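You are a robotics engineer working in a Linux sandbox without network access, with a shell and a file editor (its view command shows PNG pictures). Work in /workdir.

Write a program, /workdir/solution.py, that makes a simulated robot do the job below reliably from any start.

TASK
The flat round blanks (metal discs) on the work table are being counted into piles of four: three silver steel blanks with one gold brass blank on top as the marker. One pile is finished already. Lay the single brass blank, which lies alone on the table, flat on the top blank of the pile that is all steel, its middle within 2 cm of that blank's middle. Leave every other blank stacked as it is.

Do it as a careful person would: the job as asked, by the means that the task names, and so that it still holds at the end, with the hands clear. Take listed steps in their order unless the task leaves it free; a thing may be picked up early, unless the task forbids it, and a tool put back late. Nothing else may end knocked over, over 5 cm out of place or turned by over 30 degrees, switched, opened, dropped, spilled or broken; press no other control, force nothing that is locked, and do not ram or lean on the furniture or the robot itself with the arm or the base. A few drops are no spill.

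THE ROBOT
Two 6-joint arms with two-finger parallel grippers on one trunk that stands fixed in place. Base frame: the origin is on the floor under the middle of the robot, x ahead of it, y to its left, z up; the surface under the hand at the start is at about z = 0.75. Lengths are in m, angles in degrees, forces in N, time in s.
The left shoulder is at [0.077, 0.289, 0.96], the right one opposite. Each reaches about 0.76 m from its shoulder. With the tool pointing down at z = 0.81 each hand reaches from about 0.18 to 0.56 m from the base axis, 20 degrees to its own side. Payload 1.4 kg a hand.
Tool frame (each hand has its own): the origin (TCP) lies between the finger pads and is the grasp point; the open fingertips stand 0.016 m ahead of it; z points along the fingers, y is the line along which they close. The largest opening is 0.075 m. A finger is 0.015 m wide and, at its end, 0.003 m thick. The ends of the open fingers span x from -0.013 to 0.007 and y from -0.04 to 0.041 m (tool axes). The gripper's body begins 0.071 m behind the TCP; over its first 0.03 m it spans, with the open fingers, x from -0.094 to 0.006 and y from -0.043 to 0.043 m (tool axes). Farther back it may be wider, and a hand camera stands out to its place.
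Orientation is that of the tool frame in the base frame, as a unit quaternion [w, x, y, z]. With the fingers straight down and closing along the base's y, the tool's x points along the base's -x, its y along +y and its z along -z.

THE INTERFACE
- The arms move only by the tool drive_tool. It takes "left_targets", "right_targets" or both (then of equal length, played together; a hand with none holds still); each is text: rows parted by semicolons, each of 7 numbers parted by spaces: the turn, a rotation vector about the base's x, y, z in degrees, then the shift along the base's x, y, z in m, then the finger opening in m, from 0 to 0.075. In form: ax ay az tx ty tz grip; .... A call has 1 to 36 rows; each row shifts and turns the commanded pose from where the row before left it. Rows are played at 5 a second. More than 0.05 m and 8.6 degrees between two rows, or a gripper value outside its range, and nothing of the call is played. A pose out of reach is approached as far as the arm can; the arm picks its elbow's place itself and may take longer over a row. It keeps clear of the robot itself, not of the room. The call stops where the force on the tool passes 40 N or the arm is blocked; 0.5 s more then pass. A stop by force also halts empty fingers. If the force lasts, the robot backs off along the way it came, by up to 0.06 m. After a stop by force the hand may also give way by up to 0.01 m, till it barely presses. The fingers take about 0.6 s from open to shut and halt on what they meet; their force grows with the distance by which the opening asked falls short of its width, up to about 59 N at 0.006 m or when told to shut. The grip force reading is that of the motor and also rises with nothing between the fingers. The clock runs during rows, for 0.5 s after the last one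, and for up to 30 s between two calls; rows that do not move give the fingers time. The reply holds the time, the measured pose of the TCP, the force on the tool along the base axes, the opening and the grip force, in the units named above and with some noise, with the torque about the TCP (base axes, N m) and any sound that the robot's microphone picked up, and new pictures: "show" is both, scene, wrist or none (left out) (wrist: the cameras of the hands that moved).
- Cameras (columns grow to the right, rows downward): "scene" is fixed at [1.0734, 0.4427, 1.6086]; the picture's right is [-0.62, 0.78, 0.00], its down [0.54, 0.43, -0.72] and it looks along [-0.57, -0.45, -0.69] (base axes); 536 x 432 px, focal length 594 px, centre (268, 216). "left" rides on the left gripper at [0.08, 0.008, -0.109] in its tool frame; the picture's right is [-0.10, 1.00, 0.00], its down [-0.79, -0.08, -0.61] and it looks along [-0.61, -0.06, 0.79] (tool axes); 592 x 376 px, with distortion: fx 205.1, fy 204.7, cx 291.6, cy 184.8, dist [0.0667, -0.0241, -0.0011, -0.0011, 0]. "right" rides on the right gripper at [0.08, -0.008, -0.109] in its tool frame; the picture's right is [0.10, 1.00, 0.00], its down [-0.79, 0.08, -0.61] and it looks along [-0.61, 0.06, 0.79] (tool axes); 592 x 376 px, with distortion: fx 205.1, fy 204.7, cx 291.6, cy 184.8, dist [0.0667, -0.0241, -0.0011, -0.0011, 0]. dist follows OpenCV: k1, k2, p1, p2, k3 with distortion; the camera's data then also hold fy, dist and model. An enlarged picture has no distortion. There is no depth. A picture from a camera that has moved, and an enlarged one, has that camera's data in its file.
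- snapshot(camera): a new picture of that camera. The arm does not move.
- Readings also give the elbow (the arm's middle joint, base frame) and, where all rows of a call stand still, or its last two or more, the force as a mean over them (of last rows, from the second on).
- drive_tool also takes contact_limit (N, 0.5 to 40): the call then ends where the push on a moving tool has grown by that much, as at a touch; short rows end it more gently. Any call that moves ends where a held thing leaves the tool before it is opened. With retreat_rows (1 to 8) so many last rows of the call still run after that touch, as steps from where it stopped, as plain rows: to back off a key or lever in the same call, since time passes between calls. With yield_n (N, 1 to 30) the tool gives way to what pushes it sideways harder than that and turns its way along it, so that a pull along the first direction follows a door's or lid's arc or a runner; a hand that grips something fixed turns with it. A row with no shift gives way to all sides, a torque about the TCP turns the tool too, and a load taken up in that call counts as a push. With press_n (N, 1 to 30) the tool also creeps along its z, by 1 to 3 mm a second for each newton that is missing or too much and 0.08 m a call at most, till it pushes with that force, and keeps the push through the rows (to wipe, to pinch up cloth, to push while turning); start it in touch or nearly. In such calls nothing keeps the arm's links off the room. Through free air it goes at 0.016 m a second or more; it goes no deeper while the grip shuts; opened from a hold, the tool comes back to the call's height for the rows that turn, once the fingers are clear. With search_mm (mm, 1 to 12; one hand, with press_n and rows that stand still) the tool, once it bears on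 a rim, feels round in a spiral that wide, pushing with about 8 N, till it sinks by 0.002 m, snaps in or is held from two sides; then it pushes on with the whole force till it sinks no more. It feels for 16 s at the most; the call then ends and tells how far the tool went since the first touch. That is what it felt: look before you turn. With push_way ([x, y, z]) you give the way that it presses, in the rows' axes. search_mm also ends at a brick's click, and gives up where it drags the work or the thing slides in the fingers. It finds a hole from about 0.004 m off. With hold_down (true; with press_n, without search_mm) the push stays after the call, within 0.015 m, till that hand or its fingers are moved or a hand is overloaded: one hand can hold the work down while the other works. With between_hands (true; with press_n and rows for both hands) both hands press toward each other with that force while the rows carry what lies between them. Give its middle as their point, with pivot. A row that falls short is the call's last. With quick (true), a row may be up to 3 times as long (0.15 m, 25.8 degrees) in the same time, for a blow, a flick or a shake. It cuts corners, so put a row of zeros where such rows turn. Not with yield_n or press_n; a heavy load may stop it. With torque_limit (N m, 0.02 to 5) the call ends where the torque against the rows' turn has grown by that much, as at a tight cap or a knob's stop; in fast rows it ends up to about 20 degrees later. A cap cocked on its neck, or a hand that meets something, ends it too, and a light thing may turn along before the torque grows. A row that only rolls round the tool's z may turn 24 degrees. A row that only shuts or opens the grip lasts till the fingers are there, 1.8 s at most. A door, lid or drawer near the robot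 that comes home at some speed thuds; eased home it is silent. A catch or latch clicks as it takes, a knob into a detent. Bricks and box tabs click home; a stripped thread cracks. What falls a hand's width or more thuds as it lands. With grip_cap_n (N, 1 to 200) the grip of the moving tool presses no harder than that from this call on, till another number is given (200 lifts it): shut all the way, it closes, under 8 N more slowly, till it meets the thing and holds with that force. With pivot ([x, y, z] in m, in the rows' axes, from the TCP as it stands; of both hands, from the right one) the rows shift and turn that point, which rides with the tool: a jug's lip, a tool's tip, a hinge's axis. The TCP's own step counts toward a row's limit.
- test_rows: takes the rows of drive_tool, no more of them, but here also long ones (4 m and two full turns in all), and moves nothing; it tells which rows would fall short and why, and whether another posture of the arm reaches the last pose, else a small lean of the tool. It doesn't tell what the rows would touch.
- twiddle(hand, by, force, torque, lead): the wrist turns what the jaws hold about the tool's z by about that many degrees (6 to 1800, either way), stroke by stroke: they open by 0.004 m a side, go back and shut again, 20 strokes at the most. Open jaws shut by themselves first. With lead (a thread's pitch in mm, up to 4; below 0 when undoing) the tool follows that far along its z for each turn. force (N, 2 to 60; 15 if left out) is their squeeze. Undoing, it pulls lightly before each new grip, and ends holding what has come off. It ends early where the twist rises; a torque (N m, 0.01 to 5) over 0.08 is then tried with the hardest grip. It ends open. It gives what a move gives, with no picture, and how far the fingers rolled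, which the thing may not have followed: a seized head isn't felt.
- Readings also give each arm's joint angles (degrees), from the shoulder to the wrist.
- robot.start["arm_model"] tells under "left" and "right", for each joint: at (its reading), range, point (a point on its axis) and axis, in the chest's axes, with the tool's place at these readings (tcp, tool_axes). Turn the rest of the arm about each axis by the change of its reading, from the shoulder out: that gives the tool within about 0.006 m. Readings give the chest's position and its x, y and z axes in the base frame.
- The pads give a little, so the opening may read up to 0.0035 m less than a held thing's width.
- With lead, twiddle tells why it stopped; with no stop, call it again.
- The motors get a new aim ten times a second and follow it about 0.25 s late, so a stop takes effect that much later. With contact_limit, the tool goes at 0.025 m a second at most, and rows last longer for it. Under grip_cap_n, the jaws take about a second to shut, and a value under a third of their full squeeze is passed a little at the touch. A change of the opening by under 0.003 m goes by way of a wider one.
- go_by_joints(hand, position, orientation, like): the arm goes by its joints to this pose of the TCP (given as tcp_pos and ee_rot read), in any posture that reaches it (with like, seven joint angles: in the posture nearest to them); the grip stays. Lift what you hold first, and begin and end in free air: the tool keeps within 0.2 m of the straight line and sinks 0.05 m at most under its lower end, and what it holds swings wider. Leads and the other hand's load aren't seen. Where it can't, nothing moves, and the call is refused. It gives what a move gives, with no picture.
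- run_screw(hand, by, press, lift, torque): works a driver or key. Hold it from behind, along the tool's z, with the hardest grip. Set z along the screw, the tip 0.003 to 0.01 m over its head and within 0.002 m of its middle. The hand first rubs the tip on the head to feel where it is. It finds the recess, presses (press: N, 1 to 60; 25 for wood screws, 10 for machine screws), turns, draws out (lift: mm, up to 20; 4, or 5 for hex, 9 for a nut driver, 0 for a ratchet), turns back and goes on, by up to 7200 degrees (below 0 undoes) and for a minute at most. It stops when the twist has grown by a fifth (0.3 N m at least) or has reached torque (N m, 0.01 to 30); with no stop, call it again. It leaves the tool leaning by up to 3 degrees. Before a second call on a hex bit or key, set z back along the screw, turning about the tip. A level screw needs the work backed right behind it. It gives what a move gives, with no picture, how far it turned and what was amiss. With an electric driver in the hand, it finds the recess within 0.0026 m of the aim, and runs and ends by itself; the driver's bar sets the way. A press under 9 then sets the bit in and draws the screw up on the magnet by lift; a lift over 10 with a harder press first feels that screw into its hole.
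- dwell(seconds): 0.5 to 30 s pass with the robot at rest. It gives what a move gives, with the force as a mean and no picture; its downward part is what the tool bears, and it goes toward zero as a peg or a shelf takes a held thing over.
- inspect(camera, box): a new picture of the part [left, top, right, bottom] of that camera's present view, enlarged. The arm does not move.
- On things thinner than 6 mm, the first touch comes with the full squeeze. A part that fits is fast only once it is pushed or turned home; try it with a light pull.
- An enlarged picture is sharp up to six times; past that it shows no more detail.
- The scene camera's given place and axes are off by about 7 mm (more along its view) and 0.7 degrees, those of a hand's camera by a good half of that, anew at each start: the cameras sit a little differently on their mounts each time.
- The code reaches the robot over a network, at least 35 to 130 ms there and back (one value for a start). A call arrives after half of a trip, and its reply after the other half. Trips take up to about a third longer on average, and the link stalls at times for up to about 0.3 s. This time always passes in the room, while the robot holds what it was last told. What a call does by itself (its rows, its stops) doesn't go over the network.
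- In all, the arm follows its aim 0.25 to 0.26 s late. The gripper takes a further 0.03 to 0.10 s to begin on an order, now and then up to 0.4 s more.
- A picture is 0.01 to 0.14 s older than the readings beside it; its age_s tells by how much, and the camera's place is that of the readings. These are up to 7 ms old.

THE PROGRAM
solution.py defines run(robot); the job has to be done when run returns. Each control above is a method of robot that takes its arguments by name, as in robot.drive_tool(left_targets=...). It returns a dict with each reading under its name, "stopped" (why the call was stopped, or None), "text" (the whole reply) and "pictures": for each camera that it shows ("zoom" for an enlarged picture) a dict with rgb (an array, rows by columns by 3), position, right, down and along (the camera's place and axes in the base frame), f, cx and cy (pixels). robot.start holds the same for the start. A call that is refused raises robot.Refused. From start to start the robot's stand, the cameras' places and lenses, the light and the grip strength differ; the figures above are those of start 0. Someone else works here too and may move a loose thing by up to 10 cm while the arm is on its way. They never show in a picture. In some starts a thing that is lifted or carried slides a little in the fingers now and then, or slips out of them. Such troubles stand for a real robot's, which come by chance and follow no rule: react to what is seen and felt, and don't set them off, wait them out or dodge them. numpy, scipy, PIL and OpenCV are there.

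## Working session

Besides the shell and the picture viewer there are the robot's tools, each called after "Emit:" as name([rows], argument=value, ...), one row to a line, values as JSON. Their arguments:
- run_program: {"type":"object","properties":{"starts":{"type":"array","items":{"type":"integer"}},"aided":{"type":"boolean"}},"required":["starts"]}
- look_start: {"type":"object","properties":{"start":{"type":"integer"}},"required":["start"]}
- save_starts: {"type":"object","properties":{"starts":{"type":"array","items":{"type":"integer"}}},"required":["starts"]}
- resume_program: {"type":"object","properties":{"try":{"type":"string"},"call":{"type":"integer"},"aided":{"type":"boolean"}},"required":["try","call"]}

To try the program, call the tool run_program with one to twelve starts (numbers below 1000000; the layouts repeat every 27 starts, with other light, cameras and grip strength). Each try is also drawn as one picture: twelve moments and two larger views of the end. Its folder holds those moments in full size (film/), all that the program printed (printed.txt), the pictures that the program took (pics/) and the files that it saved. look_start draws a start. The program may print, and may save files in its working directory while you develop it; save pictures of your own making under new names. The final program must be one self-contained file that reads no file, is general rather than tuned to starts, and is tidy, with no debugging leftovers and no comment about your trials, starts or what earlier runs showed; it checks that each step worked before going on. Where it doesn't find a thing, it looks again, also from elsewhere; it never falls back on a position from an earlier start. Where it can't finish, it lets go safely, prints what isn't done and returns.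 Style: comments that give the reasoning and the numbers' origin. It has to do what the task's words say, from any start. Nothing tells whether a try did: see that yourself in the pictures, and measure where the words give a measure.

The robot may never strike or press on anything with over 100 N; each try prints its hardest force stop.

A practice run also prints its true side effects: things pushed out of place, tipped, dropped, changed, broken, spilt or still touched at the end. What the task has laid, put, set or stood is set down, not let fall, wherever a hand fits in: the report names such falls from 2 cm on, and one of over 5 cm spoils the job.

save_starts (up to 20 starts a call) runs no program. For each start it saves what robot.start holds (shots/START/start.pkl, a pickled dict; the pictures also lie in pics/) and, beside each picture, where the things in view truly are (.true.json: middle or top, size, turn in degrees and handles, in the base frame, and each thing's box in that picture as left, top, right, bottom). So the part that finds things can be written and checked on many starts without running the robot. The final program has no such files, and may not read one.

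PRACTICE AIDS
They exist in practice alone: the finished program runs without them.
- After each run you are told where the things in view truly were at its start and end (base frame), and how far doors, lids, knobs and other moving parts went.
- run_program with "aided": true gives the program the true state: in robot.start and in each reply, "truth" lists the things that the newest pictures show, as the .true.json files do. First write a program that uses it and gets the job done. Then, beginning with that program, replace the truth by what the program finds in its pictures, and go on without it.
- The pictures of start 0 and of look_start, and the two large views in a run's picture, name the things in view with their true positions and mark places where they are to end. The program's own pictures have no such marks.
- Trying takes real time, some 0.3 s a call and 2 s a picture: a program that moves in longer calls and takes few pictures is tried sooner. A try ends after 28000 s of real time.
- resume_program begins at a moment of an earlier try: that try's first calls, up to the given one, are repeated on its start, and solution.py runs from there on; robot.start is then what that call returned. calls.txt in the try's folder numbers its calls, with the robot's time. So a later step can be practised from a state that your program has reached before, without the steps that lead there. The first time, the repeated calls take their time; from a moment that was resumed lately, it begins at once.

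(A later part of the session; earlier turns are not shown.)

Emit:
run_program(starts=[1,2,3,4,5,6,7,8,9,11,12,14], aided=true)

```text
start 1: the program ran to its end; ended at 53 s after 32 calls; force stops 0; side effects: none; picture: runs/006_start1/film.png
truly, at the start (base frame, m): brass blank middle [0.516, -0.021, 0.756], turned -135.0 degrees; steel blank middle [0.651, 0.085, 0.779], turned -135.0 degrees; white measure button middle [0.414, -0.372, 0.776], slid to -0.0 (shut 0.0, open 0.004); gauge probe middle [0.506, -0.414, 0.975], slid to 0.0 (shut 0.0, open 0.11); green wheel button middle [0.332, -0.467, 0.814], slid to -0.0 (shut 0.0, open 0.004); third table drawer middle [0.21, -0.314, 0.63], slid to 0.0 (shut 0.0, open 0.34); second table drawer middle [0.561, 0.038, 0.63], slid to 0.0 (shut 0.0, open 0.34); steel blank middle [0.651, 0.085, 0.767], turned -135.0 degrees; steel blank middle [0.651, 0.085, 0.756], turned -135.0 degrees
truly, at the end (base frame, m): brass blank middle [0.649, 0.085, 0.791], turned -120.0 degrees; steel blank middle [0.651, 0.085, 0.779], turned -135.0 degrees; steel blank middle [0.651, 0.085, 0.767], turned -135.0 degrees; steel blank middle [0.651, 0.085, 0.756], turned -135.0 degrees; green wheel button middle [0.332, -0.467, 0.814], slid to -0.0 (shut 0.0, open 0.004); second table drawer middle [0.561, 0.038, 0.63], slid to 0.0 (shut 0.0, open 0.34); white measure button middle [0.414, -0.372, 0.776], slid to -0.0 (shut 0.0, open 0.004); red stop button middle [0.293, -0.506, 0.814], slid to -0.0 (shut 0.0, open 0.004); blue cycle button middle [0.255, -0.544, 0.814], slid to -0.0 (shut 0.0, open 0.004); yellow reset button middle [0.296, -0.586, 0.814], slid to -0.0 (shut 0.0, open 0.004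); brass blank middle [0.863, 0.127, 0.791], turned -135.0 degrees; steel blank middle [0.863, 0.127, 0.779], turned -135.0 degrees; hatch switch middle [0.205, -0.594, 0.822], turned to 0.0 degrees (shut 0.0, open 90.0); aluminium bearing housing middle [0.806, -0.057, 0.775], turned -117.0 degrees; steel blank middle [0.863, 0.127, 0.767], turned -135.0 degrees; steel blank middle [0.863, 0.127, 0.756], turned -135.0 degrees
truly, parts that move: white measure button slides from 0 (shut) to 4 (open) mm: -0 at the start, -0 to -0 on the way, -0 at the end; gauge probe slides from 0 (shut) to 110 (open) mm: 0 at the start, 0 to 0 on the way, 0 at the end; green wheel button slides from 0 (shut) to 4 (open) mm: -0 at the start, -0 to -0 on the way, -0 at the end; third table drawer slides from 0 (shut) to 340 (open) mm: 0 at the start, 0 to 0 on the way, 0 at the end; second table drawer slides from 0 (shut) to 340 (open) mm: 0 at the start, 0 to 0 on the way, 0 at the end; first table drawer slides from 0 (shut) to 340 (open) mm: 0 at the start, 0 to 0 on the way, 0 at the end; red stop button slides from 0 (shut) to 4 (open) mm: -0 at the start, -0 to -0 on the way, -0 at the end; blue cycle button slides from 0 (shut) to 4 (open) mm: -0 at the start, -0 to -0 on the way, -0 at the end
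The brass blank lies on the steel pile.

start 2: the program ran to its end; ended at 53 s after 32 calls; force stops 0; side effects: none; picture: runs/006_start2/film.png
truly, at the start (base frame, m): brass blank middle [0.481, -0.057, 0.756], turned -135.0 degrees; steel blank middle [0.615, 0.049, 0.779], turned -135.0 degrees; white measure button middle [0.379, -0.407, 0.776], slid to -0.0 (shut 0.0, open 0.004); gauge probe middle [0.47, -0.449, 0.975], slid to 0.0 (shut 0.0, open 0.11); green wheel button middle [0.297, -0.502, 0.814], slid to -0.0 (shut 0.0, open 0.004); steel blank middle [0.615, 0.049, 0.767], turned -135.0 degrees; second table drawer middle [0.526, 0.002, 0.63], slid to 0.0 (shut 0.0, open 0.34); steel blank middle [0.615, 0.049, 0.756], turned -135.0 degrees; third table drawer middle [0.174, -0.349, 0.63], slid to 0.0 (shut 0.0, open 0.34); red stop button middle [0.258, -0.541, 0.814], slid to -0.0 (shut 0.0, open 0.004); blue cycle button middle [0.219, -0.58, 0.814], slid to -0.0 (shut 0.0, open 0.004); aluminium bearing housing middle [0.771, -0.092, 0.775], turned -117.0 degrees
truly, at the end (base frame, m): brass blank middle [0.619, 0.05, 0.791], turned -121.0 degrees; steel blank middle [0.615, 0.049, 0.779], turned -135.0 degrees; steel blank middle [0.615, 0.049, 0.767], turned -135.0 degrees; steel blank middle [0.615, 0.049, 0.756], turned -135.0 degrees; gauge probe middle [0.47, -0.449, 0.975], slid to 0.0 (shut 0.0, open 0.11); second table drawer middle [0.526, 0.002, 0.63], slid to 0.0 (shut 0.0, open 0.34); white measure button middle [0.379, -0.407, 0.776], slid to -0.0 (shut 0.0, open 0.004); green wheel button middle [0.297, -0.502, 0.814], slid to -0.0 (shut 0.0, open 0.004); red stop button middle [0.258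, -0.541, 0.814], slid to -0.0 (shut 0.0, open 0.004); brass blank middle [0.827, 0.092, 0.791], turned -135.0 degrees; steel blank middle [0.827, 0.092, 0.779], turned -135.0 degrees; steel blank middle [0.827, 0.092, 0.767], turned -135.0 degrees; aluminium bearing housing middle [0.771, -0.092, 0.775], turned -117.0 degrees; steel blank middle [0.827, 0.092, 0.756], turned -135.0 degrees; blue cycle button middle [0.219, -0.58, 0.814], slid to -0.0 (shut 0.0, open 0.004); yellow reset button middle [0.261, -0.622, 0.814], slid to -0.0 (shut 0.0, open 0.004)
truly, parts that move: white measure button slides from 0 (shut) to 4 (open) mm: -0 at the start, -0 to -0 on the way, -0 at the end; gauge probe slides from 0 (shut) to 110 (open) mm: 0 at the start, 0 to 0 on the way, 0 at the end; green wheel button slides from 0 (shut) to 4 (open) mm: -0 at the start, -0 to -0 on the way, -0 at the end; second table drawer slides from 0 (shut) to 340 (open) mm: 0 at the start, 0 to 0 on the way, 0 at the end; third table drawer slides from 0 (shut) to 340 (open) mm: 0 at the start, 0 to 0 on the way, 0 at the end; red stop button slides from 0 (shut) to 4 (open) mm: -0 at the start, -0 to -0 on the way, -0 at the end; blue cycle button slides from 0 (shut) to 4 (open) mm: -0 at the start, -0 to -0 on the way, -0 at the end; yellow reset button slides from 0 (shut) to 4 (open) mm: -0 at the start, -0 to -0 on the way, -0 at the end
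The brass blank lies on the steel pile.

start 3: the program ran to its end; ended at 63 s after 39 calls; force stops 0; side effects: none; picture: runs/006_start3/film.png
truly, at the start (base frame, m): brass blank middle [0.516, -0.092, 0.756], turned -135.0 degrees; steel blank middle [0.651, 0.014, 0.779], turned -135.0 degrees; white measure button middle [0.414, -0.443, 0.776], slid to -0.0 (shut 0.0, open 0.004); gauge probe middle [0.506, -0.484, 0.975], slid to 0.0 (shut 0.0, open 0.11); green wheel button middle [0.332, -0.537, 0.814], slid to -0.0 (shut 0.0, open 0.004); steel blank middle [0.651, 0.014, 0.767], turned -135.0 degrees; third table drawer middle [0.21, -0.385, 0.63], slid to 0.0 (shut 0.0, open 0.34); red stop button middle [0.293, -0.576, 0.814], slid to -0.0 (shut 0.0, open 0.004); steel blank middle [0.651, 0.014, 0.756], turned -135.0 degrees
truly, at the end (base frame, m): brass blank middle [0.654, 0.012, 0.791], turned -117.0 degrees; steel blank middle [0.651, 0.014, 0.779], turned -135.0 degrees; steel blank middle [0.651, 0.014, 0.767], turned -135.0 degrees; steel blank middle [0.651, 0.014, 0.756], turned -135.0 degrees; second table drawer middle [0.561, -0.033, 0.63], slid to 0.0 (shut 0.0, open 0.34); gauge probe middle [0.506, -0.484, 0.975], slid to 0.0 (shut 0.0, open 0.11); white measure button middle [0.414, -0.443, 0.776], slid to -0.0 (shut 0.0, open 0.004); green wheel button middle [0.332, -0.537, 0.814], slid to -0.0 (shut 0.0, open 0.004); brass blank middle [0.863, 0.057, 0.791], turned -135.0 degrees; steel blank middle [0.863, 0.057, 0.779], turned -135.0 degrees; red stop button middle [0.293, -0.576, 0.814], slid to -0.0 (shut 0.0, open 0.004); steel blank middle [0.863, 0.057, 0.767], turned -135.0 degrees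; aluminium bearing housing middle [0.806, -0.127, 0.775], turned -117.0 degrees; steel blank middle [0.863, 0.057, 0.756], turned -135.0 degrees; blue cycle button middle [0.255, -0.615, 0.814], slid to -0.0 (shut 0.0, open 0.004); third table drawer middle [0.21, -0.385, 0.63], slid to 0.0 (shut 0.0, open 0.34)
truly, parts that move: white measure button slides from 0 (shut) to 4 (open) mm: -0 at the start, -0 to -0 on the way, -0 at the end; gauge probe slides from 0 (shut) to 110 (open) mm: 0 at the start, 0 to 0 on the way, 0 at the end; green wheel button slides from 0 (shut) to 4 (open) mm: -0 at the start, -0 to -0 on the way, -0 at the end; third table drawer slides from 0 (shut) to 340 (open) mm: 0 at the start, 0 to 0 on the way, 0 at the end; red stop button slides from 0 (shut) to 4 (open) mm: -0 at the start, -0 to -0 on the way, -0 at the end; blue cycle button slides from 0 (shut) to 4 (open) mm: -0 at the start, -0 to -0 on the way, -0 at the end; yellow reset button slides from 0 (shut) to 4 (open) mm: -0 at the start, -0 to -0 on the way, -0 at the end; second table drawer slides from 0 (shut) to 340 (open) mm: 0 at the start, 0 to 0 on the way, 0 at the end
The brass blank lies on the steel pile.

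start 4: the program ran to its end; ended at 78 s after 49 calls; force stops 0; side effects: none; picture: runs/006_start4/film.png
truly, at the start (base frame, m): brass blank middle [0.516, -0.021, 0.756], turned -135.0 degrees; steel blank middle [0.651, 0.085, 0.779], turned -135.0 degrees; white measure button middle [0.414, -0.372, 0.776], slid to -0.0 (shut 0.0, open 0.004); gauge probe middle [0.506, -0.414, 0.975], slid to 0.0 (shut 0.0, open 0.11); green wheel button middle [0.332, -0.467, 0.814], slid to -0.0 (shut 0.0, open 0.004); third table drawer middle [0.21, -0.314, 0.63], slid to 0.0 (shut 0.0, open 0.34); red stop button middle [0.293, -0.506, 0.814], slid to -0.0 (shut 0.0, open 0.004); second table drawer middle [0.561, 0.038, 0.63], slid to 0.0 (shut 0.0, open 0.34); steel blank middle [0.651, 0.085, 0.767], turned -135.0 degrees; blue cycle button middle [0.255, -0.544, 0.814], slid to -0.0 (shut 0.0, open 0.004); steel blank middle [0.651, 0.085, 0.756], turned -135.0 degrees
truly, at the end (base frame, m): brass blank middle [0.653, 0.086, 0.791], turned -111.0 degrees; steel blank middle [0.651, 0.085, 0.779], turned -135.0 degrees; steel blank middle [0.651, 0.085, 0.767], turned -135.0 degrees; steel blank middle [0.651, 0.085, 0.756], turned -135.0 degrees; green wheel button middle [0.332, -0.467, 0.814], slid to -0.0 (shut 0.0, open 0.004); gauge probe middle [0.506, -0.414, 0.975], slid to 0.0 (shut 0.0, open 0.11); red stop button middle [0.293, -0.506, 0.814], slid to -0.0 (shut 0.0, open 0.004); white measure button middle [0.414, -0.372, 0.776], slid to -0.0 (shut 0.0, open 0.004); second table drawer middle [0.561, 0.038, 0.63], slid to 0.0 (shut 0.0, open 0.34); blue cycle button middle [0.255, -0.544, 0.814], slid to -0.0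 (shut 0.0, open 0.004); yellow reset button middle [0.296, -0.586, 0.814], slid to -0.0 (shut 0.0, open 0.004); hatch switch middle [0.205, -0.594, 0.822], turned to 0.0 degrees (shut 0.0, open 90.0); third table drawer middle [0.21, -0.314, 0.63], slid to 0.0 (shut 0.0, open 0.34); brass blank middle [0.863, 0.127, 0.791], turned -135.0 degrees; aluminium bearing housing middle [0.806, -0.057, 0.775], turned -117.0 degrees; steel blank middle [0.863, 0.127, 0.779], turned -135.0 degrees
truly, parts that move: white measure button slides from 0 (shut) to 4 (open) mm: -0 at the start, -0 to -0 on the way, -0 at the end; gauge probe slides from 0 (shut) to 110 (open) mm: 0 at the start, 0 to 0 on the way, 0 at the end; green wheel button slides from 0 (shut) to 4 (open) mm: -0 at the start, -0 to -0 on the way, -0 at the end; third table drawer slides from 0 (shut) to 340 (open) mm: 0 at the start, 0 to 0 on the way, 0 at the end; red stop button slides from 0 (shut) to 4 (open) mm: -0 at the start, -0 to -0 on the way, -0 at the end; second table drawer slides from 0 (shut) to 340 (open) mm: 0 at the start, 0 to 0 on the way, 0 at the end; blue cycle button slides from 0 (shut) to 4 (open) mm: -0 at the start, -0 to -0 on the way, -0 at the end; hatch switch turns from 0 (shut) to 90 (open) degrees: 0 at the start, 0 to 0 on the way, 0 at the end
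Starting over: the brass blank is not seen lying on the pile's middle
The brass blank lies on the steel pile.

start 5: the program ran to its end; ended at 52 s after 32 calls; force stops 0; side effects: none; picture: runs/006_start5/film.png
truly, at the start (base frame, m): brass blank middle [0.481, -0.057, 0.756], turned -135.0 degrees; steel blank middle [0.615, 0.049, 0.779], turned -135.0 degrees; gauge probe middle [0.47, -0.449, 0.975], slid to 0.0 (shut 0.0, open 0.11); white measure button middle [0.379, -0.407, 0.776], slid to -0.0 (shut 0.0, open 0.004); green wheel button middle [0.297, -0.502, 0.814], slid to -0.0 (shut 0.0, open 0.004); steel blank middle [0.615, 0.049, 0.767], turned -135.0 degrees; steel blank middle [0.615, 0.049, 0.756], turned -135.0 degrees; third table drawer middle [0.174, -0.349, 0.63], slid to 0.0 (shut 0.0, open 0.34); second table drawer middle [0.526, 0.002, 0.63], slid to 0.0 (shut 0.0, open 0.34)
truly, at the end (base frame, m): brass blank middle [0.617, 0.05, 0.791], turned -119.0 degrees; steel blank middle [0.616, 0.049, 0.779], turned -135.0 degrees; steel blank middle [0.615, 0.049, 0.767], turned -135.0 degrees; steel blank middle [0.615, 0.049, 0.756], turned -135.0 degrees; second table drawer middle [0.526, 0.002, 0.63], slid to 0.0 (shut 0.0, open 0.34); white measure button middle [0.379, -0.407, 0.776], slid to -0.0 (shut 0.0, open 0.004); green wheel button middle [0.297, -0.502, 0.814], slid to -0.0 (shut 0.0, open 0.004); red stop button middle [0.258, -0.541, 0.814], slid to -0.0 (shut 0.0, open 0.004); brass blank middle [0.827, 0.092, 0.791], turned -135.0 degrees; steel blank middle [0.827, 0.092, 0.779], turned -135.0 degrees; steel blank middle [0.827, 0.092, 0.767], turned -135.0 degrees; blue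 cycle button middle [0.219, -0.58, 0.814], slid to -0.0 (shut 0.0, open 0.004); aluminium bearing housing middle [0.771, -0.092, 0.775], turned -117.0 degrees; steel blank middle [0.827, 0.092, 0.756], turned -135.0 degrees; yellow reset button middle [0.261, -0.622, 0.814], slid to -0.0 (shut 0.0, open 0.004); third table drawer middle [0.174, -0.349, 0.63], slid to 0.0 (shut 0.0, open 0.34)
truly, parts that move: gauge probe slides from 0 (shut) to 110 (open) mm: 0 at the start, 0 to 0 on the way, 0 at the end; white measure button slides from 0 (shut) to 4 (open) mm: -0 at the start, -0 to -0 on the way, -0 at the end; green wheel button slides from 0 (shut) to 4 (open) mm: -0 at the start, -0 to -0 on the way, -0 at the end; third table drawer slides from 0 (shut) to 340 (open) mm: 0 at the start, 0 to 0 on the way, 0 at the end; second table drawer slides from 0 (shut) to 340 (open) mm: 0 at the start, 0 to 0 on the way, 0 at the end; first table drawer slides from 0 (shut) to 340 (open) mm: 0 at the start, 0 to 0 on the way, 0 at the end; red stop button slides from 0 (shut) to 4 (open) mm: -0 at the start, -0 to -0 on the way, -0 at the end; blue cycle button slides from 0 (shut) to 4 (open) mm: -0 at the start, -0 to -0 on the way, -0 at the end
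The brass blank lies on the steel pile.

start 6: the program ran to its end; ended at 68 s after 39 calls; force stops 0; side effects: none; picture: runs/006_start6/film.png
truly, at the start (base frame, m): brass blank middle [0.516, -0.092, 0.756], turned -135.0 degrees; steel blank middle [0.651, 0.014, 0.779], turned -135.0 degrees; steel blank middle [0.651, 0.014, 0.767], turned -135.0 degrees; steel blank middle [0.651, 0.014, 0.756], turned -135.0 degrees; second table drawer middle [0.561, -0.033, 0.63], slid to 0.0 (shut 0.0, open 0.34); gauge probe middle [0.506, -0.484, 0.975], slid to 0.0 (shut 0.0, open 0.11); white measure button middle [0.414, -0.443, 0.776], slid to -0.0 (shut 0.0, open 0.004); green wheel button middle [0.332, -0.537, 0.814], slid to -0.0 (shut 0.0, open 0.004)
truly, at the end (base frame, m): brass blank middle [0.657, 0.014, 0.791], turned -123.0 degrees; steel blank middle [0.651, 0.014, 0.779], turned -135.0 degrees; steel blank middle [0.651, 0.014, 0.767], turned -135.0 degrees; steel blank middle [0.651, 0.014, 0.756], turned -135.0 degrees; aluminium bearing housing middle [0.806, -0.127, 0.775], turned -117.0 degrees; brass blank middle [0.863, 0.057, 0.791], turned -135.0 degrees; steel blank middle [0.863, 0.057, 0.779], turned -135.0 degrees; steel blank middle [0.863, 0.057, 0.767], turned -135.0 degrees; steel blank middle [0.863, 0.057, 0.756], turned -135.0 degrees; rusty spigot middle [0.905, -0.127, 0.765], turned -135.0 degrees; white measure button middle [0.414, -0.443, 0.776], slid to -0.0 (shut 0.0, open 0.004)
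truly, parts that move: second table drawer slides from 0 (shut) to 340 (open) mm: 0 at the start, 0 to 0 on the way, 0 at the end; gauge probe slides from 0 (shut) to 110 (open) mm: 0 at the start, 0 to 0 on the way, 0 at the end; white measure button slides from 0 (shut) to 4 (open) mm: -0 at the start, -0 to -0 on the way, -0 at the end; green wheel button slides from 0 (shut) to 4 (open) mm: -0 at the start, -0 to -0 on the way, -0 at the end; red stop button slides from 0 (shut) to 4 (open) mm: -0 at the start, -0 to -0 on the way, -0 at the end; blue cycle button slides from 0 (shut) to 4 (open) mm: -0 at the start, -0 to -0 on the way, -0 at the end; third table drawer slides from 0 (shut) to 340 (open) mm: 0 at the start, 0 to 0 on the way, 0 at the end; yellow reset button slides from 0 (shut) to 4 (open) mm: -0 at the start, -0 to -0 on the way, -0 at the end
The brass blank lies on the steel pile.

start 7: the program ran to its end; ended at 55 s after 33 calls; force stops 0; side effects: none; picture: runs/006_start7/film.png
truly, at the start (base frame, m): brass blank middle [0.516, -0.021, 0.756], turned -135.0 degrees; steel blank middle [0.651, 0.085, 0.779], turned -135.0 degrees; steel blank middle [0.651, 0.085, 0.767], turned -135.0 degrees; steel blank middle [0.651, 0.085, 0.756], turned -135.0 degrees; gauge probe middle [0.506, -0.414, 0.975], slid to 0.0 (shut 0.0, open 0.11); white measure button middle [0.414, -0.372, 0.776], slid to -0.0 (shut 0.0, open 0.004); second table drawer middle [0.561, 0.038, 0.63], slid to 0.0 (shut 0.0, open 0.34); green wheel button middle [0.332, -0.467, 0.814], slid to -0.0 (shut 0.0, open 0.004); red stop button middle [0.294, -0.506, 0.814], slid to -0.0 (shut 0.0, open 0.004); third table drawer middle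 [0.21, -0.314, 0.63], slid to 0.0 (shut 0.0, open 0.34)
truly, at the end (base frame, m): brass blank middle [0.649, 0.084, 0.791], turned -120.0 degrees; steel blank middle [0.651, 0.085, 0.779], turned -135.0 degrees; steel blank middle [0.651, 0.085, 0.767], turned -135.0 degrees; steel blank middle [0.651, 0.085, 0.756], turned -135.0 degrees; green wheel button middle [0.332, -0.467, 0.814], slid to -0.0 (shut 0.0, open 0.004); second table drawer middle [0.561, 0.038, 0.63], slid to 0.0 (shut 0.0, open 0.34); gauge probe middle [0.506, -0.414, 0.975], slid to 0.0 (shut 0.0, open 0.11); white measure button middle [0.414, -0.372, 0.776], slid to -0.0 (shut 0.0, open 0.004); red stop button middle [0.294, -0.506, 0.814], slid to -0.0 (shut 0.0, open 0.004); blue cycle button middle [0.255, -0.544, 0.814], slid to -0.0 (shut 0.0, open 0.004); yellow reset button middle [0.296, -0.586, 0.814], slid to -0.0 (shut 0.0, open 0.004); brass blank middle [0.863, 0.127, 0.791], turned -135.0 degrees; hatch switch middle [0.205, -0.594, 0.822], turned to 0.0 degrees (shut 0.0, open 90.0); steel blank middle [0.863, 0.127, 0.779], turned -135.0 degrees; aluminium bearing housing middle [0.806, -0.056, 0.775], turned -117.0 degrees; steel blank middle [0.863, 0.127, 0.767], turned -135.0 degrees
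truly, parts that move: gauge probe slides from 0 (shut) to 110 (open) mm: 0 at the start, 0 to 0 on the way, 0 at the end; white measure button slides from 0 (shut) to 4 (open) mm: -0 at the start, -0 to -0 on the way, -0 at the end; second table drawer slides from 0 (shut) to 340 (open) mm: 0 at the start, 0 to 0 on the way, 0 at the end; green wheel button slides from 0 (shut) to 4 (open) mm: -0 at the start, -0 to -0 on the way, -0 at the end; red stop button slides from 0 (shut) to 4 (open) mm: -0 at the start, -0 to -0 on the way, -0 at the end; third table drawer slides from 0 (shut) to 340 (open) mm: 0 at the start, 0 to 0 on the way, 0 at the end; blue cycle button slides from 0 (shut) to 4 (open) mm: -0 at the start, -0 to -0 on the way, -0 at the end; yellow reset button slides from 0 (shut) to 4 (open) mm: -0 at the start, -0 to -0 on the way, -0 at the end
The brass blank lies on the steel pile.

start 8: the program ran to its end; ended at 54 s after 33 calls; force stops 0; side effects: none; picture: runs/006_start8/film.png
truly, at the start (base frame, m): brass blank middle [0.481, -0.057, 0.756], turned -135.0 degrees; steel blank middle [0.615, 0.049, 0.779], turned -135.0 degrees; white measure button middle [0.379, -0.407, 0.776], slid to -0.0 (shut 0.0, open 0.004); steel blank middle [0.615, 0.049, 0.767], turned -135.0 degrees; steel blank middle [0.615, 0.049, 0.756], turned -135.0 degrees; gauge probe middle [0.47, -0.449, 0.975], slid to 0.0 (shut 0.0, open 0.11); green wheel button middle [0.297, -0.502, 0.814], slid to -0.0 (shut 0.0, open 0.004); second table drawer middle [0.526, 0.002, 0.63], slid to 0.0 (shut 0.0, open 0.34); third table drawer middle [0.174, -0.349, 0.63], slid to 0.0 (shut 0.0, open 0.34); red stop button middle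 [0.258, -0.541, 0.814], slid to -0.0 (shut 0.0, open 0.004); aluminium bearing housing middle [0.771, -0.092, 0.775], turned -117.0 degrees
truly, at the end (base frame, m): brass blank middle [0.616, 0.05, 0.791], turned -119.0 degrees; steel blank middle [0.615, 0.049, 0.779], turned -135.0 degrees; steel blank middle [0.615, 0.049, 0.767], turned -135.0 degrees; steel blank middle [0.615, 0.049, 0.756], turned -135.0 degrees; gauge probe middle [0.47, -0.449, 0.975], slid to 0.0 (shut 0.0, open 0.11); second table drawer middle [0.526, 0.002, 0.63], slid to 0.0 (shut 0.0, open 0.34); white measure button middle [0.379, -0.407, 0.776], slid to -0.0 (shut 0.0, open 0.004); green wheel button middle [0.297, -0.502, 0.814], slid to -0.0 (shut 0.0, open 0.004); red stop button middle [0.258, -0.541, 0.814], slid to -0.0 (shut 0.0, open 0.004); brass blank middle [0.827, 0.092, 0.791], turned -135.0 degrees; steel blank middle [0.827, 0.092, 0.779], turned -135.0 degrees; steel blank middle [0.827, 0.092, 0.767], turned -135.0 degrees; aluminium bearing housing middle [0.771, -0.092, 0.775], turned -117.0 degrees; steel blank middle [0.827, 0.092, 0.756], turned -135.0 degrees; blue cycle button middle [0.219, -0.58, 0.814], slid to -0.0 (shut 0.0, open 0.004); yellow reset button middle [0.261, -0.622, 0.814], slid to -0.0 (shut 0.0, open 0.004)
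truly, parts that move: white measure button slides from 0 (shut) to 4 (open) mm: -0 at the start, -0 to -0 on the way, -0 at the end; gauge probe slides from 0 (shut) to 110 (open) mm: 0 at the start, 0 to 0 on the way, 0 at the end; green wheel button slides from 0 (shut) to 4 (open) mm: -0 at the start, -0 to -0 on the way, -0 at the end; second table drawer slides from 0 (shut) to 340 (open) mm: 0 at the start, 0 to 0 on the way, 0 at the end; third table drawer slides from 0 (shut) to 340 (open) mm: 0 at the start, 0 to 0 on the way, 0 at the end; red stop button slides from 0 (shut) to 4 (open) mm: -0 at the start, -0 to -0 on the way, -0 at the end; blue cycle button slides from 0 (shut) to 4 (open) mm: -0 at the start, -0 to -0 on the way, -0 at the end; yellow reset button slides from 0 (shut) to 4 (open) mm: -0 at the start, -0 to -0 on the way, -0 at the end
The brass blank lies on the steel pile.

start 9: the program ran to its end; ended at 100 s after 63 calls; force stops 0; side effects: none; picture: runs/006_start9/film.png
truly, at the start (base frame, m): brass blank middle [0.516, -0.092, 0.756], turned -135.0 degrees; steel blank middle [0.651, 0.014, 0.779], turned -135.0 degrees; white measure button middle [0.414, -0.443, 0.776], slid to -0.0 (shut 0.0, open 0.004); gauge probe middle [0.506, -0.484, 0.975], slid to 0.0 (shut 0.0, open 0.11); steel blank middle [0.651, 0.014, 0.767], turned -135.0 degrees; steel blank middle [0.651, 0.014, 0.756], turned -135.0 degrees; green wheel button middle [0.332, -0.537, 0.814], slid to -0.0 (shut 0.0, open 0.004); second table drawer middle [0.561, -0.033, 0.63], slid to 0.0 (shut 0.0, open 0.34); third table drawer middle [0.21, -0.385, 0.63], slid to 0.0 (shut 0.0, open 0.34); red stop button middle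 [0.293, -0.576, 0.814], slid to -0.0 (shut 0.0, open 0.004)
truly, at the end (base frame, m): brass blank middle [0.652, 0.014, 0.791], turned -122.0 degrees; steel blank middle [0.651, 0.014, 0.779], turned -135.0 degrees; steel blank middle [0.651, 0.014, 0.767], turned -135.0 degrees; steel blank middle [0.651, 0.014, 0.756], turned -135.0 degrees; second table drawer middle [0.561, -0.033, 0.63], slid to 0.0 (shut 0.0, open 0.34); white measure button middle [0.414, -0.443, 0.776], slid to -0.0 (shut 0.0, open 0.004); green wheel button middle [0.332, -0.537, 0.814], slid to -0.0 (shut 0.0, open 0.004); brass blank middle [0.863, 0.057, 0.791], turned -135.0 degrees; red stop button middle [0.293, -0.576, 0.814], slid to -0.0 (shut 0.0, open 0.004); steel blank middle [0.863, 0.057, 0.779], turned -135.0 degrees; steel blank middle [0.863, 0.057, 0.767], turned -135.0 degrees; steel blank middle [0.863, 0.057, 0.756], turned -135.0 degrees; aluminium bearing housing middle [0.806, -0.127, 0.775], turned -117.0 degrees; blue cycle button middle [0.255, -0.615, 0.814], slid to -0.0 (shut 0.0, open 0.004); third table drawer middle [0.21, -0.385, 0.63], slid to 0.0 (shut 0.0, open 0.34); yellow reset button middle [0.296, -0.657, 0.814], slid to -0.0 (shut 0.0, open 0.004)
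truly, parts that move: white measure button slides from 0 (shut) to 4 (open) mm: -0 at the start, -0 to -0 on the way, -0 at the end; gauge probe slides from 0 (shut) to 110 (open) mm: 0 at the start, 0 to 0 on the way, 0 at the end; green wheel button slides from 0 (shut) to 4 (open) mm: -0 at the start, -0 to -0 on the way, -0 at the end; second table drawer slides from 0 (shut) to 340 (open) mm: 0 at the start, 0 to 0 on the way, 0 at the end; third table drawer slides from 0 (shut) to 340 (open) mm: 0 at the start, 0 to 0 on the way, 0 at the end; red stop button slides from 0 (shut) to 4 (open) mm: -0 at the start, -0 to -0 on the way, -0 at the end; first table drawer slides from 0 (shut) to 340 (open) mm: 0 at the start, 0 to 0 on the way, 0 at the end; blue cycle button slides from 0 (shut) to 4 (open) mm: -0 at the start, -0 to -0 on the way, -0 at the end
Starting over: the left arm was stopped: stopped in row 6 (left hand): the held thing left the tool; the commanded pose is now the measured one
Starting over: the left arm was stopped: stopped in row 6 (left hand): the held thing left the tool; the commanded pose is now the measured one
The brass blank lies on the steel pile.

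start 11: the program ran to its end; ended at 133 s after 88 calls; force stops 0; side effects: none; picture: runs/006_start11/film.png
truly, at the start (base frame, m): brass blank middle [0.481, -0.056, 0.756], turned -135.0 degrees; steel blank middle [0.615, 0.05, 0.779], turned -135.0 degrees; white measure button middle [0.379, -0.407, 0.776], slid to -0.0 (shut 0.0, open 0.004); gauge probe middle [0.47, -0.449, 0.975], slid to 0.0 (shut 0.0, open 0.11); steel blank middle [0.615, 0.05, 0.767], turned -135.0 degrees; steel blank middle [0.615, 0.05, 0.756], turned -135.0 degrees; second table drawer middle [0.526, 0.002, 0.63], slid to 0.0 (shut 0.0, open 0.34); green wheel button middle [0.297, -0.502, 0.814], slid to -0.0 (shut 0.0, open 0.004); third table drawer middle [0.175, -0.349, 0.63], slid to 0.0 (shut 0.0, open 0.34); red stop button middle [0.258, -0.541, 0.814], slid to -0.0 (shut 0.0, open 0.004)
truly, at the end (base frame, m): brass blank middle [0.618, 0.049, 0.791], turned -128.0 degrees; steel blank middle [0.615, 0.05, 0.779], turned -135.0 degrees; steel blank middle [0.615, 0.05, 0.767], turned -135.0 degrees; steel blank middle [0.615, 0.05, 0.756], turned -135.0 degrees; second table drawer middle [0.526, 0.002, 0.63], slid to 0.0 (shut 0.0, open 0.34); white measure button middle [0.379, -0.407, 0.776], slid to -0.0 (shut 0.0, open 0.004); green wheel button middle [0.297, -0.502, 0.814], slid to -0.0 (shut 0.0, open 0.004); red stop button middle [0.258, -0.541, 0.814], slid to -0.0 (shut 0.0, open 0.004); brass blank middle [0.827, 0.092, 0.791], turned -135.0 degrees; steel blank middle [0.827, 0.092, 0.779], turned -135.0 degrees; steel blank middle [0.827, 0.092, 0.767], turned -135.0 degrees; aluminium bearing housing middle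 [0.771, -0.092, 0.775], turned -117.0 degrees; steel blank middle [0.827, 0.092, 0.756], turned -135.0 degrees; blue cycle button middle [0.219, -0.58, 0.814], slid to -0.0 (shut 0.0, open 0.004); yellow reset button middle [0.261, -0.621, 0.814], slid to -0.0 (shut 0.0, open 0.004); hatch switch middle [0.17, -0.629, 0.822], turned to 0.0 degrees (shut 0.0, open 90.0)
truly, parts that move: white measure button slides from 0 (shut) to 4 (open) mm: -0 at the start, -0 to -0 on the way, -0 at the end; gauge probe slides from 0 (shut) to 110 (open) mm: 0 at the start, 0 to 0 on the way, 0 at the end; second table drawer slides from 0 (shut) to 340 (open) mm: 0 at the start, 0 to 0 on the way, 0 at the end; green wheel button slides from 0 (shut) to 4 (open) mm: -0 at the start, -0 to -0 on the way, -0 at the end; third table drawer slides from 0 (shut) to 340 (open) mm: 0 at the start, 0 to 0 on the way, 0 at the end; red stop button slides from 0 (shut) to 4 (open) mm: -0 at the start, -0 to -0 on the way, -0 at the end; blue cycle button slides from 0 (shut) to 4 (open) mm: -0 at the start, -0 to -0 on the way, -0 at the end; yellow reset button slides from 0 (shut) to 4 (open) mm: -0 at the start, -0 to -0 on the way, -0 at the end
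Starting over: the pile is not seen under the blank
Starting over: the left arm was stopped: stopped in row 1 (left hand): the held thing left the tool; the commanded pose is now the measured one
The brass blank lies on the steel pile.

start 12: the program ran to its end; ended at 116 s after 66 calls; force stops 0; side effects: none; picture: runs/006_start12/film.png
truly, at the start (base frame, m): brass blank middle [0.516, -0.021, 0.756], turned -135.0 degrees; steel blank middle [0.651, 0.085, 0.779], turned -135.0 degrees; white measure button middle [0.414, -0.372, 0.776], slid to -0.0 (shut 0.0, open 0.004); steel blank middle [0.651, 0.085, 0.767], turned -135.0 degrees; steel blank middle [0.651, 0.085, 0.756], turned -135.0 degrees; gauge probe middle [0.506, -0.414, 0.975], slid to 0.0 (shut 0.0, open 0.11); second table drawer middle [0.561, 0.038, 0.63], slid to 0.0 (shut 0.0, open 0.34); green wheel button middle [0.332, -0.467, 0.814], slid to -0.0 (shut 0.0, open 0.004); third table drawer middle [0.21, -0.314, 0.63], slid to 0.0 (shut 0.0, open 0.34)
truly, at the end (base frame, m): brass blank middle [0.656, 0.081, 0.791], turned -115.0 degrees; steel blank middle [0.651, 0.085, 0.779], turned -135.0 degrees; steel blank middle [0.651, 0.085, 0.767], turned -135.0 degrees; steel blank middle [0.651, 0.085, 0.756], turned -135.0 degrees; green wheel button middle [0.332, -0.467, 0.814], slid to -0.0 (shut 0.0, open 0.004); second table drawer middle [0.561, 0.038, 0.63], slid to 0.0 (shut 0.0, open 0.34); gauge probe middle [0.506, -0.414, 0.975], slid to 0.0 (shut 0.0, open 0.11); white measure button middle [0.414, -0.372, 0.776], slid to -0.0 (shut 0.0, open 0.004); red stop button middle [0.293, -0.506, 0.814], slid to -0.0 (shut 0.0, open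 0.004); blue cycle button middle [0.255, -0.544, 0.814], slid to -0.0 (shut 0.0, open 0.004); brass blank middle [0.863, 0.127, 0.791], turned -135.0 degrees; steel blank middle [0.863, 0.127, 0.779], turned -135.0 degrees; aluminium bearing housing middle [0.806, -0.057, 0.775], turned -117.0 degrees; steel blank middle [0.863, 0.127, 0.767], turned -135.0 degrees; yellow reset button middle [0.296, -0.586, 0.814], slid to -0.0 (shut 0.0, open 0.004); steel blank middle [0.863, 0.127, 0.756], turned -135.0 degrees
truly, parts that move: white measure button slides from 0 (shut) to 4 (open) mm: -0 at the start, -0 to -0 on the way, -0 at the end; gauge probe slides from 0 (shut) to 110 (open) mm: 0 at the start, 0 to 0 on the way, 0 at the end; second table drawer slides from 0 (shut) to 340 (open) mm: 0 at the start, 0 to 0 on the way, 0 at the end; green wheel button slides from 0 (shut) to 4 (open) mm: -0 at the start, -0 to -0 on the way, -0 at the end; third table drawer slides from 0 (shut) to 340 (open) mm: 0 at the start, 0 to 0 on the way, 0 at the end; first table drawer slides from 0 (shut) to 340 (open) mm: 0 at the start, 0 to 0 on the way, 0 at the end; red stop button slides from 0 (shut) to 4 (open) mm: -0 at the start, -0 to -0 on the way, -0 at the end; blue cycle button slides from 0 (shut) to 4 (open) mm: -0 at the start, -0 to -0 on the way, -0 at the end
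Starting over: the pile is not seen under the blank
The brass blank lies on the steel pile.

start 14: the program ran to its end; ended at 45 s after 28 calls; force stops 0; side effects: none; picture: runs/006_start14/film.png
truly, at the start (base frame, m): brass blank middle [0.516, -0.021, 0.756], turned -135.0 degrees; steel blank middle [0.651, 0.085, 0.779], turned -135.0 degrees; white measure button middle [0.414, -0.372, 0.776], slid to -0.0 (shut 0.0, open 0.004); gauge probe middle [0.506, -0.414, 0.975], slid to 0.0 (shut 0.0, open 0.11); green wheel button middle [0.332, -0.467, 0.814], slid to -0.0 (shut 0.0, open 0.004); third table drawer middle [0.21, -0.314, 0.63], slid to 0.0 (shut 0.0, open 0.34); second table drawer middle [0.561, 0.038, 0.63], slid to 0.0 (shut 0.0, open 0.34); steel blank middle [0.651, 0.085, 0.767], turned -135.0 degrees; steel blank middle [0.651, 0.085, 0.756], turned -135.0 degrees
truly, at the end (base frame, m): brass blank middle [0.652, 0.084, 0.791], turned -119.0 degrees; steel blank middle [0.651, 0.085, 0.779], turned -135.0 degrees; steel blank middle [0.651, 0.085, 0.767], turned -135.0 degrees; steel blank middle [0.651, 0.085, 0.756], turned -135.0 degrees; green wheel button middle [0.332, -0.467, 0.814], slid to -0.0 (shut 0.0, open 0.004); second table drawer middle [0.561, 0.038, 0.63], slid to 0.0 (shut 0.0, open 0.34); white measure button middle [0.414, -0.372, 0.776], slid to -0.0 (shut 0.0, open 0.004); red stop button middle [0.293, -0.506, 0.814], slid to -0.0 (shut 0.0, open 0.004); blue cycle button middle [0.255, -0.544, 0.814], slid to -0.0 (shut 0.0, open 0.004); brass blank middle [0.863, 0.127, 0.791], turned -135.0 degrees; steel blank middle [0.863, 0.127, 0.779], turned -135.0 degrees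; aluminium bearing housing middle [0.806, -0.057, 0.775], turned -117.0 degrees; steel blank middle [0.863, 0.127, 0.767], turned -135.0 degrees; steel blank middle [0.863, 0.127, 0.756], turned -135.0 degrees; yellow reset button middle [0.296, -0.586, 0.814], slid to -0.0 (shut 0.0, open 0.004); hatch switch middle [0.205, -0.594, 0.822], turned to 0.0 degrees (shut 0.0, open 90.0)
truly, parts that move: white measure button slides from 0 (shut) to 4 (open) mm: -0 at the start, -0 to -0 on the way, -0 at the end; gauge probe slides from 0 (shut) to 110 (open) mm: 0 at the start, 0 to 0 on the way, 0 at the end; green wheel button slides from 0 (shut) to 4 (open) mm: -0 at the start, -0 to -0 on the way, -0 at the end; third table drawer slides from 0 (shut) to 340 (open) mm: 0 at the start, 0 to 0 on the way, 0 at the end; second table drawer slides from 0 (shut) to 340 (open) mm: 0 at the start, 0 to 0 on the way, 0 at the end; first table drawer slides from 0 (shut) to 340 (open) mm: 0 at the start, 0 to 0 on the way, 0 at the end; red stop button slides from 0 (shut) to 4 (open) mm: -0 at the start, -0 to -0 on the way, -0 at the end; blue cycle button slides from 0 (shut) to 4 (open) mm: -0 at the start, -0 to -0 on the way, -0 at the end
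The brass blank lies on the steel pile.
```

```bash
cd /workdir; f(){ sed -e 's/ elbow.*w / w /' -e 's/ bias.*//' runs/006_start$1/notes.txt; }; echo == 4; f 4 | sed -n '/^carry/,$p'; echo == 9; f 9 | sed -n '/^grasp/,$p' | head -90
```

```text
== 4
carry
  move l t 42.8 by [36.8 86.8 20.7] err [ 0.6 0.8 -1.2] 0.2deg w 0.0488
  move l t 45.8 by [35.5 84.5 1.2] err [-2.7 0.6 -3.6] 0.5deg w 0.0488
   #31 fit_blank [652.8 74.2 799.9] n [-0.7  0. ] s 0.46 true [651. 80. 797.]
   #31 fit_pile [653.1 79.4 787.7] s 0.36
  apart 5.1
  move l t 49.0 by [-0.4 5.  2.5] err [ 0.  1.2 -1.4] 0.4deg w 0.0488
   #33 fit_blank [652.6 80.7 800.6] n [-1.3 -0.6] s 0.44 true [650. 86. 797.]
   #33 fit_pile [654.8 78.9 787.3] s 0.40
  apart 2.7
set_down
  move l t 52.3 by [ 1.9 -1.8 -5.6] err [-1.4 -0.3 2.9] 0.3deg w 0.0488
  move l t 53.7 by [ 0. 0. -3.] err [-1.3 0.4 -2.5] 0.5deg w 0.0488
  move l t 55.1 by [ 0. 0. -3.] err [ 1.7 -0.8 2.8] 0.5deg w 0.0488
  move l t 58.9 by [ 0.  0. 33.8] err [ 3.8 -0.2 2.1] 0.7deg w 0.0747
is_done
  move l t 60.6 by [-28.1 10.5 10. ] err [-0.4 -0.4 1. ] 0.2deg w 0.0747
   #40 fit_pile [659.6 74.6 782.5] s 0.30
   #40 fit_blank [655.  79.2 793.9] n [-2.2 -1.6] s 0.51 true [653. 86. 791.]
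done False
free_hand
  move l t 65.7 by [-75.1 27.5 26.4] err [ 0.7 0.6 -0.9] 0.2deg w 0.0747
find_blank
   #44 fit_blank [636.2 77.6 790. ] n [0. 0.] s 0.64 true [653. 86. 791.]
plan left (38, 0, True)
approach
  move l t 71.2 by [ 44.7 -24.5 -28.6] err [ 0.6 -3.6 4.7] 0.7deg w 0.0747
   #46 fit_blank [655.1 76.9 792.8] n [-2.9 -0.5] s 0.53 true [653. 86. 791.]
is_done
  move l t 74.2 by [-28.1 10.6 10. ] err [-0.8 0.2 -3.1] 0.5deg w 0.0747
   #48 fit_pile [654.4 75.2 788.3] s 0.34
   #48 fit_blank [654.7 76.8 794.9] n [-2.4 -1.7] s 0.52 true [653. 86. 791.]
done True
  move l t 78.0 by [-74.6 28.9 17.9] err [-1.1 0.1 -0.1] 0.3deg w 0.0747
== 9
grasp
STOP stopped in row 6 (left hand): the held thing left the tool; the commanded pose is now the measured one
  move l t 27.8 by [ 0. 0. 22.] err [ 5.4 -8.7 15.5] 2.6deg w 0.0
TROUBLE in grasp the left arm was stopped: stopped in row 6 (left hand): the held thing left the tool; the commanded pose is now the measured one
free_hand
  move l t 31.5 by [ 0.  0. 38.7] err [-0.6 0.8 -1.6] 0.2deg w 0.075
  move l t 33.5 by [-60.7 52.1 42.2] err [1.5 0.2 2.3] 0.4deg w 0.075
find_blank
   #24 fit_blank [514.9 -94.3 747.1] n [0. 0.] s 0.71 true [510. -93. 756.]
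plan left (45, 0, True)
approach
  move l t 36.3 by [ 32.6 -18.3 -32.8] err [-0.8 -0.6 0.5] 0.4deg w 0.075
   #26 fit_blank [504.1 -86.2 746.1] n [ 3.1 -0.1] s 0.50 true [510. -93. 756.]
   #27 fit_pile [650.2 19. 767.2] s 0.58
plan left (46, 0, True)
line_up
  move l t 42.0 by [ 12. -19.7 -72.1] err [-2.4 -1.3 0.4] 0.4deg w 0.075
   #29 fit_blank [506.6 -87.9 748.1] n [ 3.2 -0.3] s 0.54 true [510. -93. 756.]
  move l t 44.6 by [ 5.1 -0.5 1.6] err [ 0.1 0.4 -1.1] 0.3deg w 0.075
   #31 fit_blank [509. -85.7 747.7] n [3.2 0. ] s 0.53 true [510. -93. 756.]
  move l t 47.5 by [ 1.2  1.9 -18.2] err [-1.5 1.3 -0.1] 0.3deg w 0.075
   #33 fit_blank [510.3 -87.2 747.2] n [2.8 0.1] s 0.54 true [510. -93. 756.]
  move l t 49.8 by [ 2.6 -2.7 -0.5] err [ 1.1 -1.  1.1] 0.4deg w 0.075
   #35 fit_blank [509.9 -87.3 747.6] n [2.9 0.4] s 0.55 true [510. -93. 756.]
grasp
STOP stopped in row 6 (left hand): the held thing left the tool; the commanded pose is now the measured one
  move l t 55.4 by [ 0. 0. 22.] err [ 4.8 -4.1 10.3] 1.6deg w 0.0
TROUBLE in grasp the left arm was stopped: stopped in row 6 (left hand): the held thing left the tool; the commanded pose is now the measured one
free_hand
  move l t 59.2 by [ 0.  0. 45.8] err [ 0.7 0.6 -2.2] 0.2deg w 0.075
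  move l t 61.2 by [-61.1 51.7 42.8] err [0.5 1.4 2.4] 0.3deg w 0.075
find_blank
   #42 fit_blank [515.2 -90.8 749.3] n [0. 0.] s 0.72 true [508. -90. 756.]
plan left (45, 0, True)
approach
  move l t 63.9 by [ 35.3 -24.3 -32.9] err [-0.3 -0.7 -0.6] 0.5deg w 0.075
   #44 fit_blank [503. -83.5 746. ] n [3.5 0.2] s 0.51 true [508. -90. 756.]
   #45 fit_pile [650.7 18.9 767.3] s 0.54
plan left (46, 0, True)
line_up
  move l t 69.3 by [ 12.4 -19.6 -71.1] err [ 0.9 -3.4 1.2] 0.6deg w 0.075
   #47 fit_blank [504.8 -84.6 748. ] n [ 3.2 -0.3] s 0.54 true [508. -90. 756.]
  move l t 72.2 by [ -0.2  2. -18.1] err [-0.8 0.1 0.2] 0.3deg w 0.075
   #49 fit_blank [506.7 -85.2 747.8] n [3.2 0.3] s 0.54 true [508. -90. 756.]
grasp
  move l t 77.0 by [ 0. 0. 22.] err [-1.9 1.8 -4.1] 0.8deg w 0.048
   #52 fit_blank [505.8 -83.9 764.9] n [ 3.4 -0.2] s 0.52 true [506. -88. 772.]
carry
  move l t 81.2 by [66. 47.3 25.1] err [0.3 1.6 1. ] 0.3deg w 0.048
  move l t 84.2 by [76. 53.1 -1. ] err [0.2 1.3 2.4] 0.6deg w 0.048
   #55 fit_blank [649.2 21.1 792.9] n [3.1 0.4] s 0.51 true [649. 15. 801.]
   #55 fit_pile [649.9 20.6 776.3] s 0.51
  apart 1.6
set_down
  move l t 87.6 by [ 1.1 -0.2 -8.8] err [-0.1 0.2 1.1] 0.4deg w 0.048
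  move l t 89.0 by [ 0. 0. -3.] err [-0.5 0. -0.7] 0.2deg w 0.048
  move l t 90.3 by [ 0. 0. -3.] err [ 1.7 -0.2 3.1] 0.6deg w 0.048
  move l t 93.9 by [ 0.  0. 45.7] err [ 1.6 -0.1 -3.4] 0.2deg w 0.075
is_done
  move l t 95.7 by [-27.1 12.8 10. ] err [ 1.3 -1.1 -0.8] 0.4deg w 0.075
   #62 fit_pile [645.4 19.6 776. ] s 0.37
   #62 fit_blank [648.3 18.7 780.2] n [1.9 0.9] s 0.56 true [652. 14. 791.]
done True
  move l t 99.5 by [-72.5 33.8 34.8] err [-1.2 1.  1.9] 0.4deg w 0.075
```

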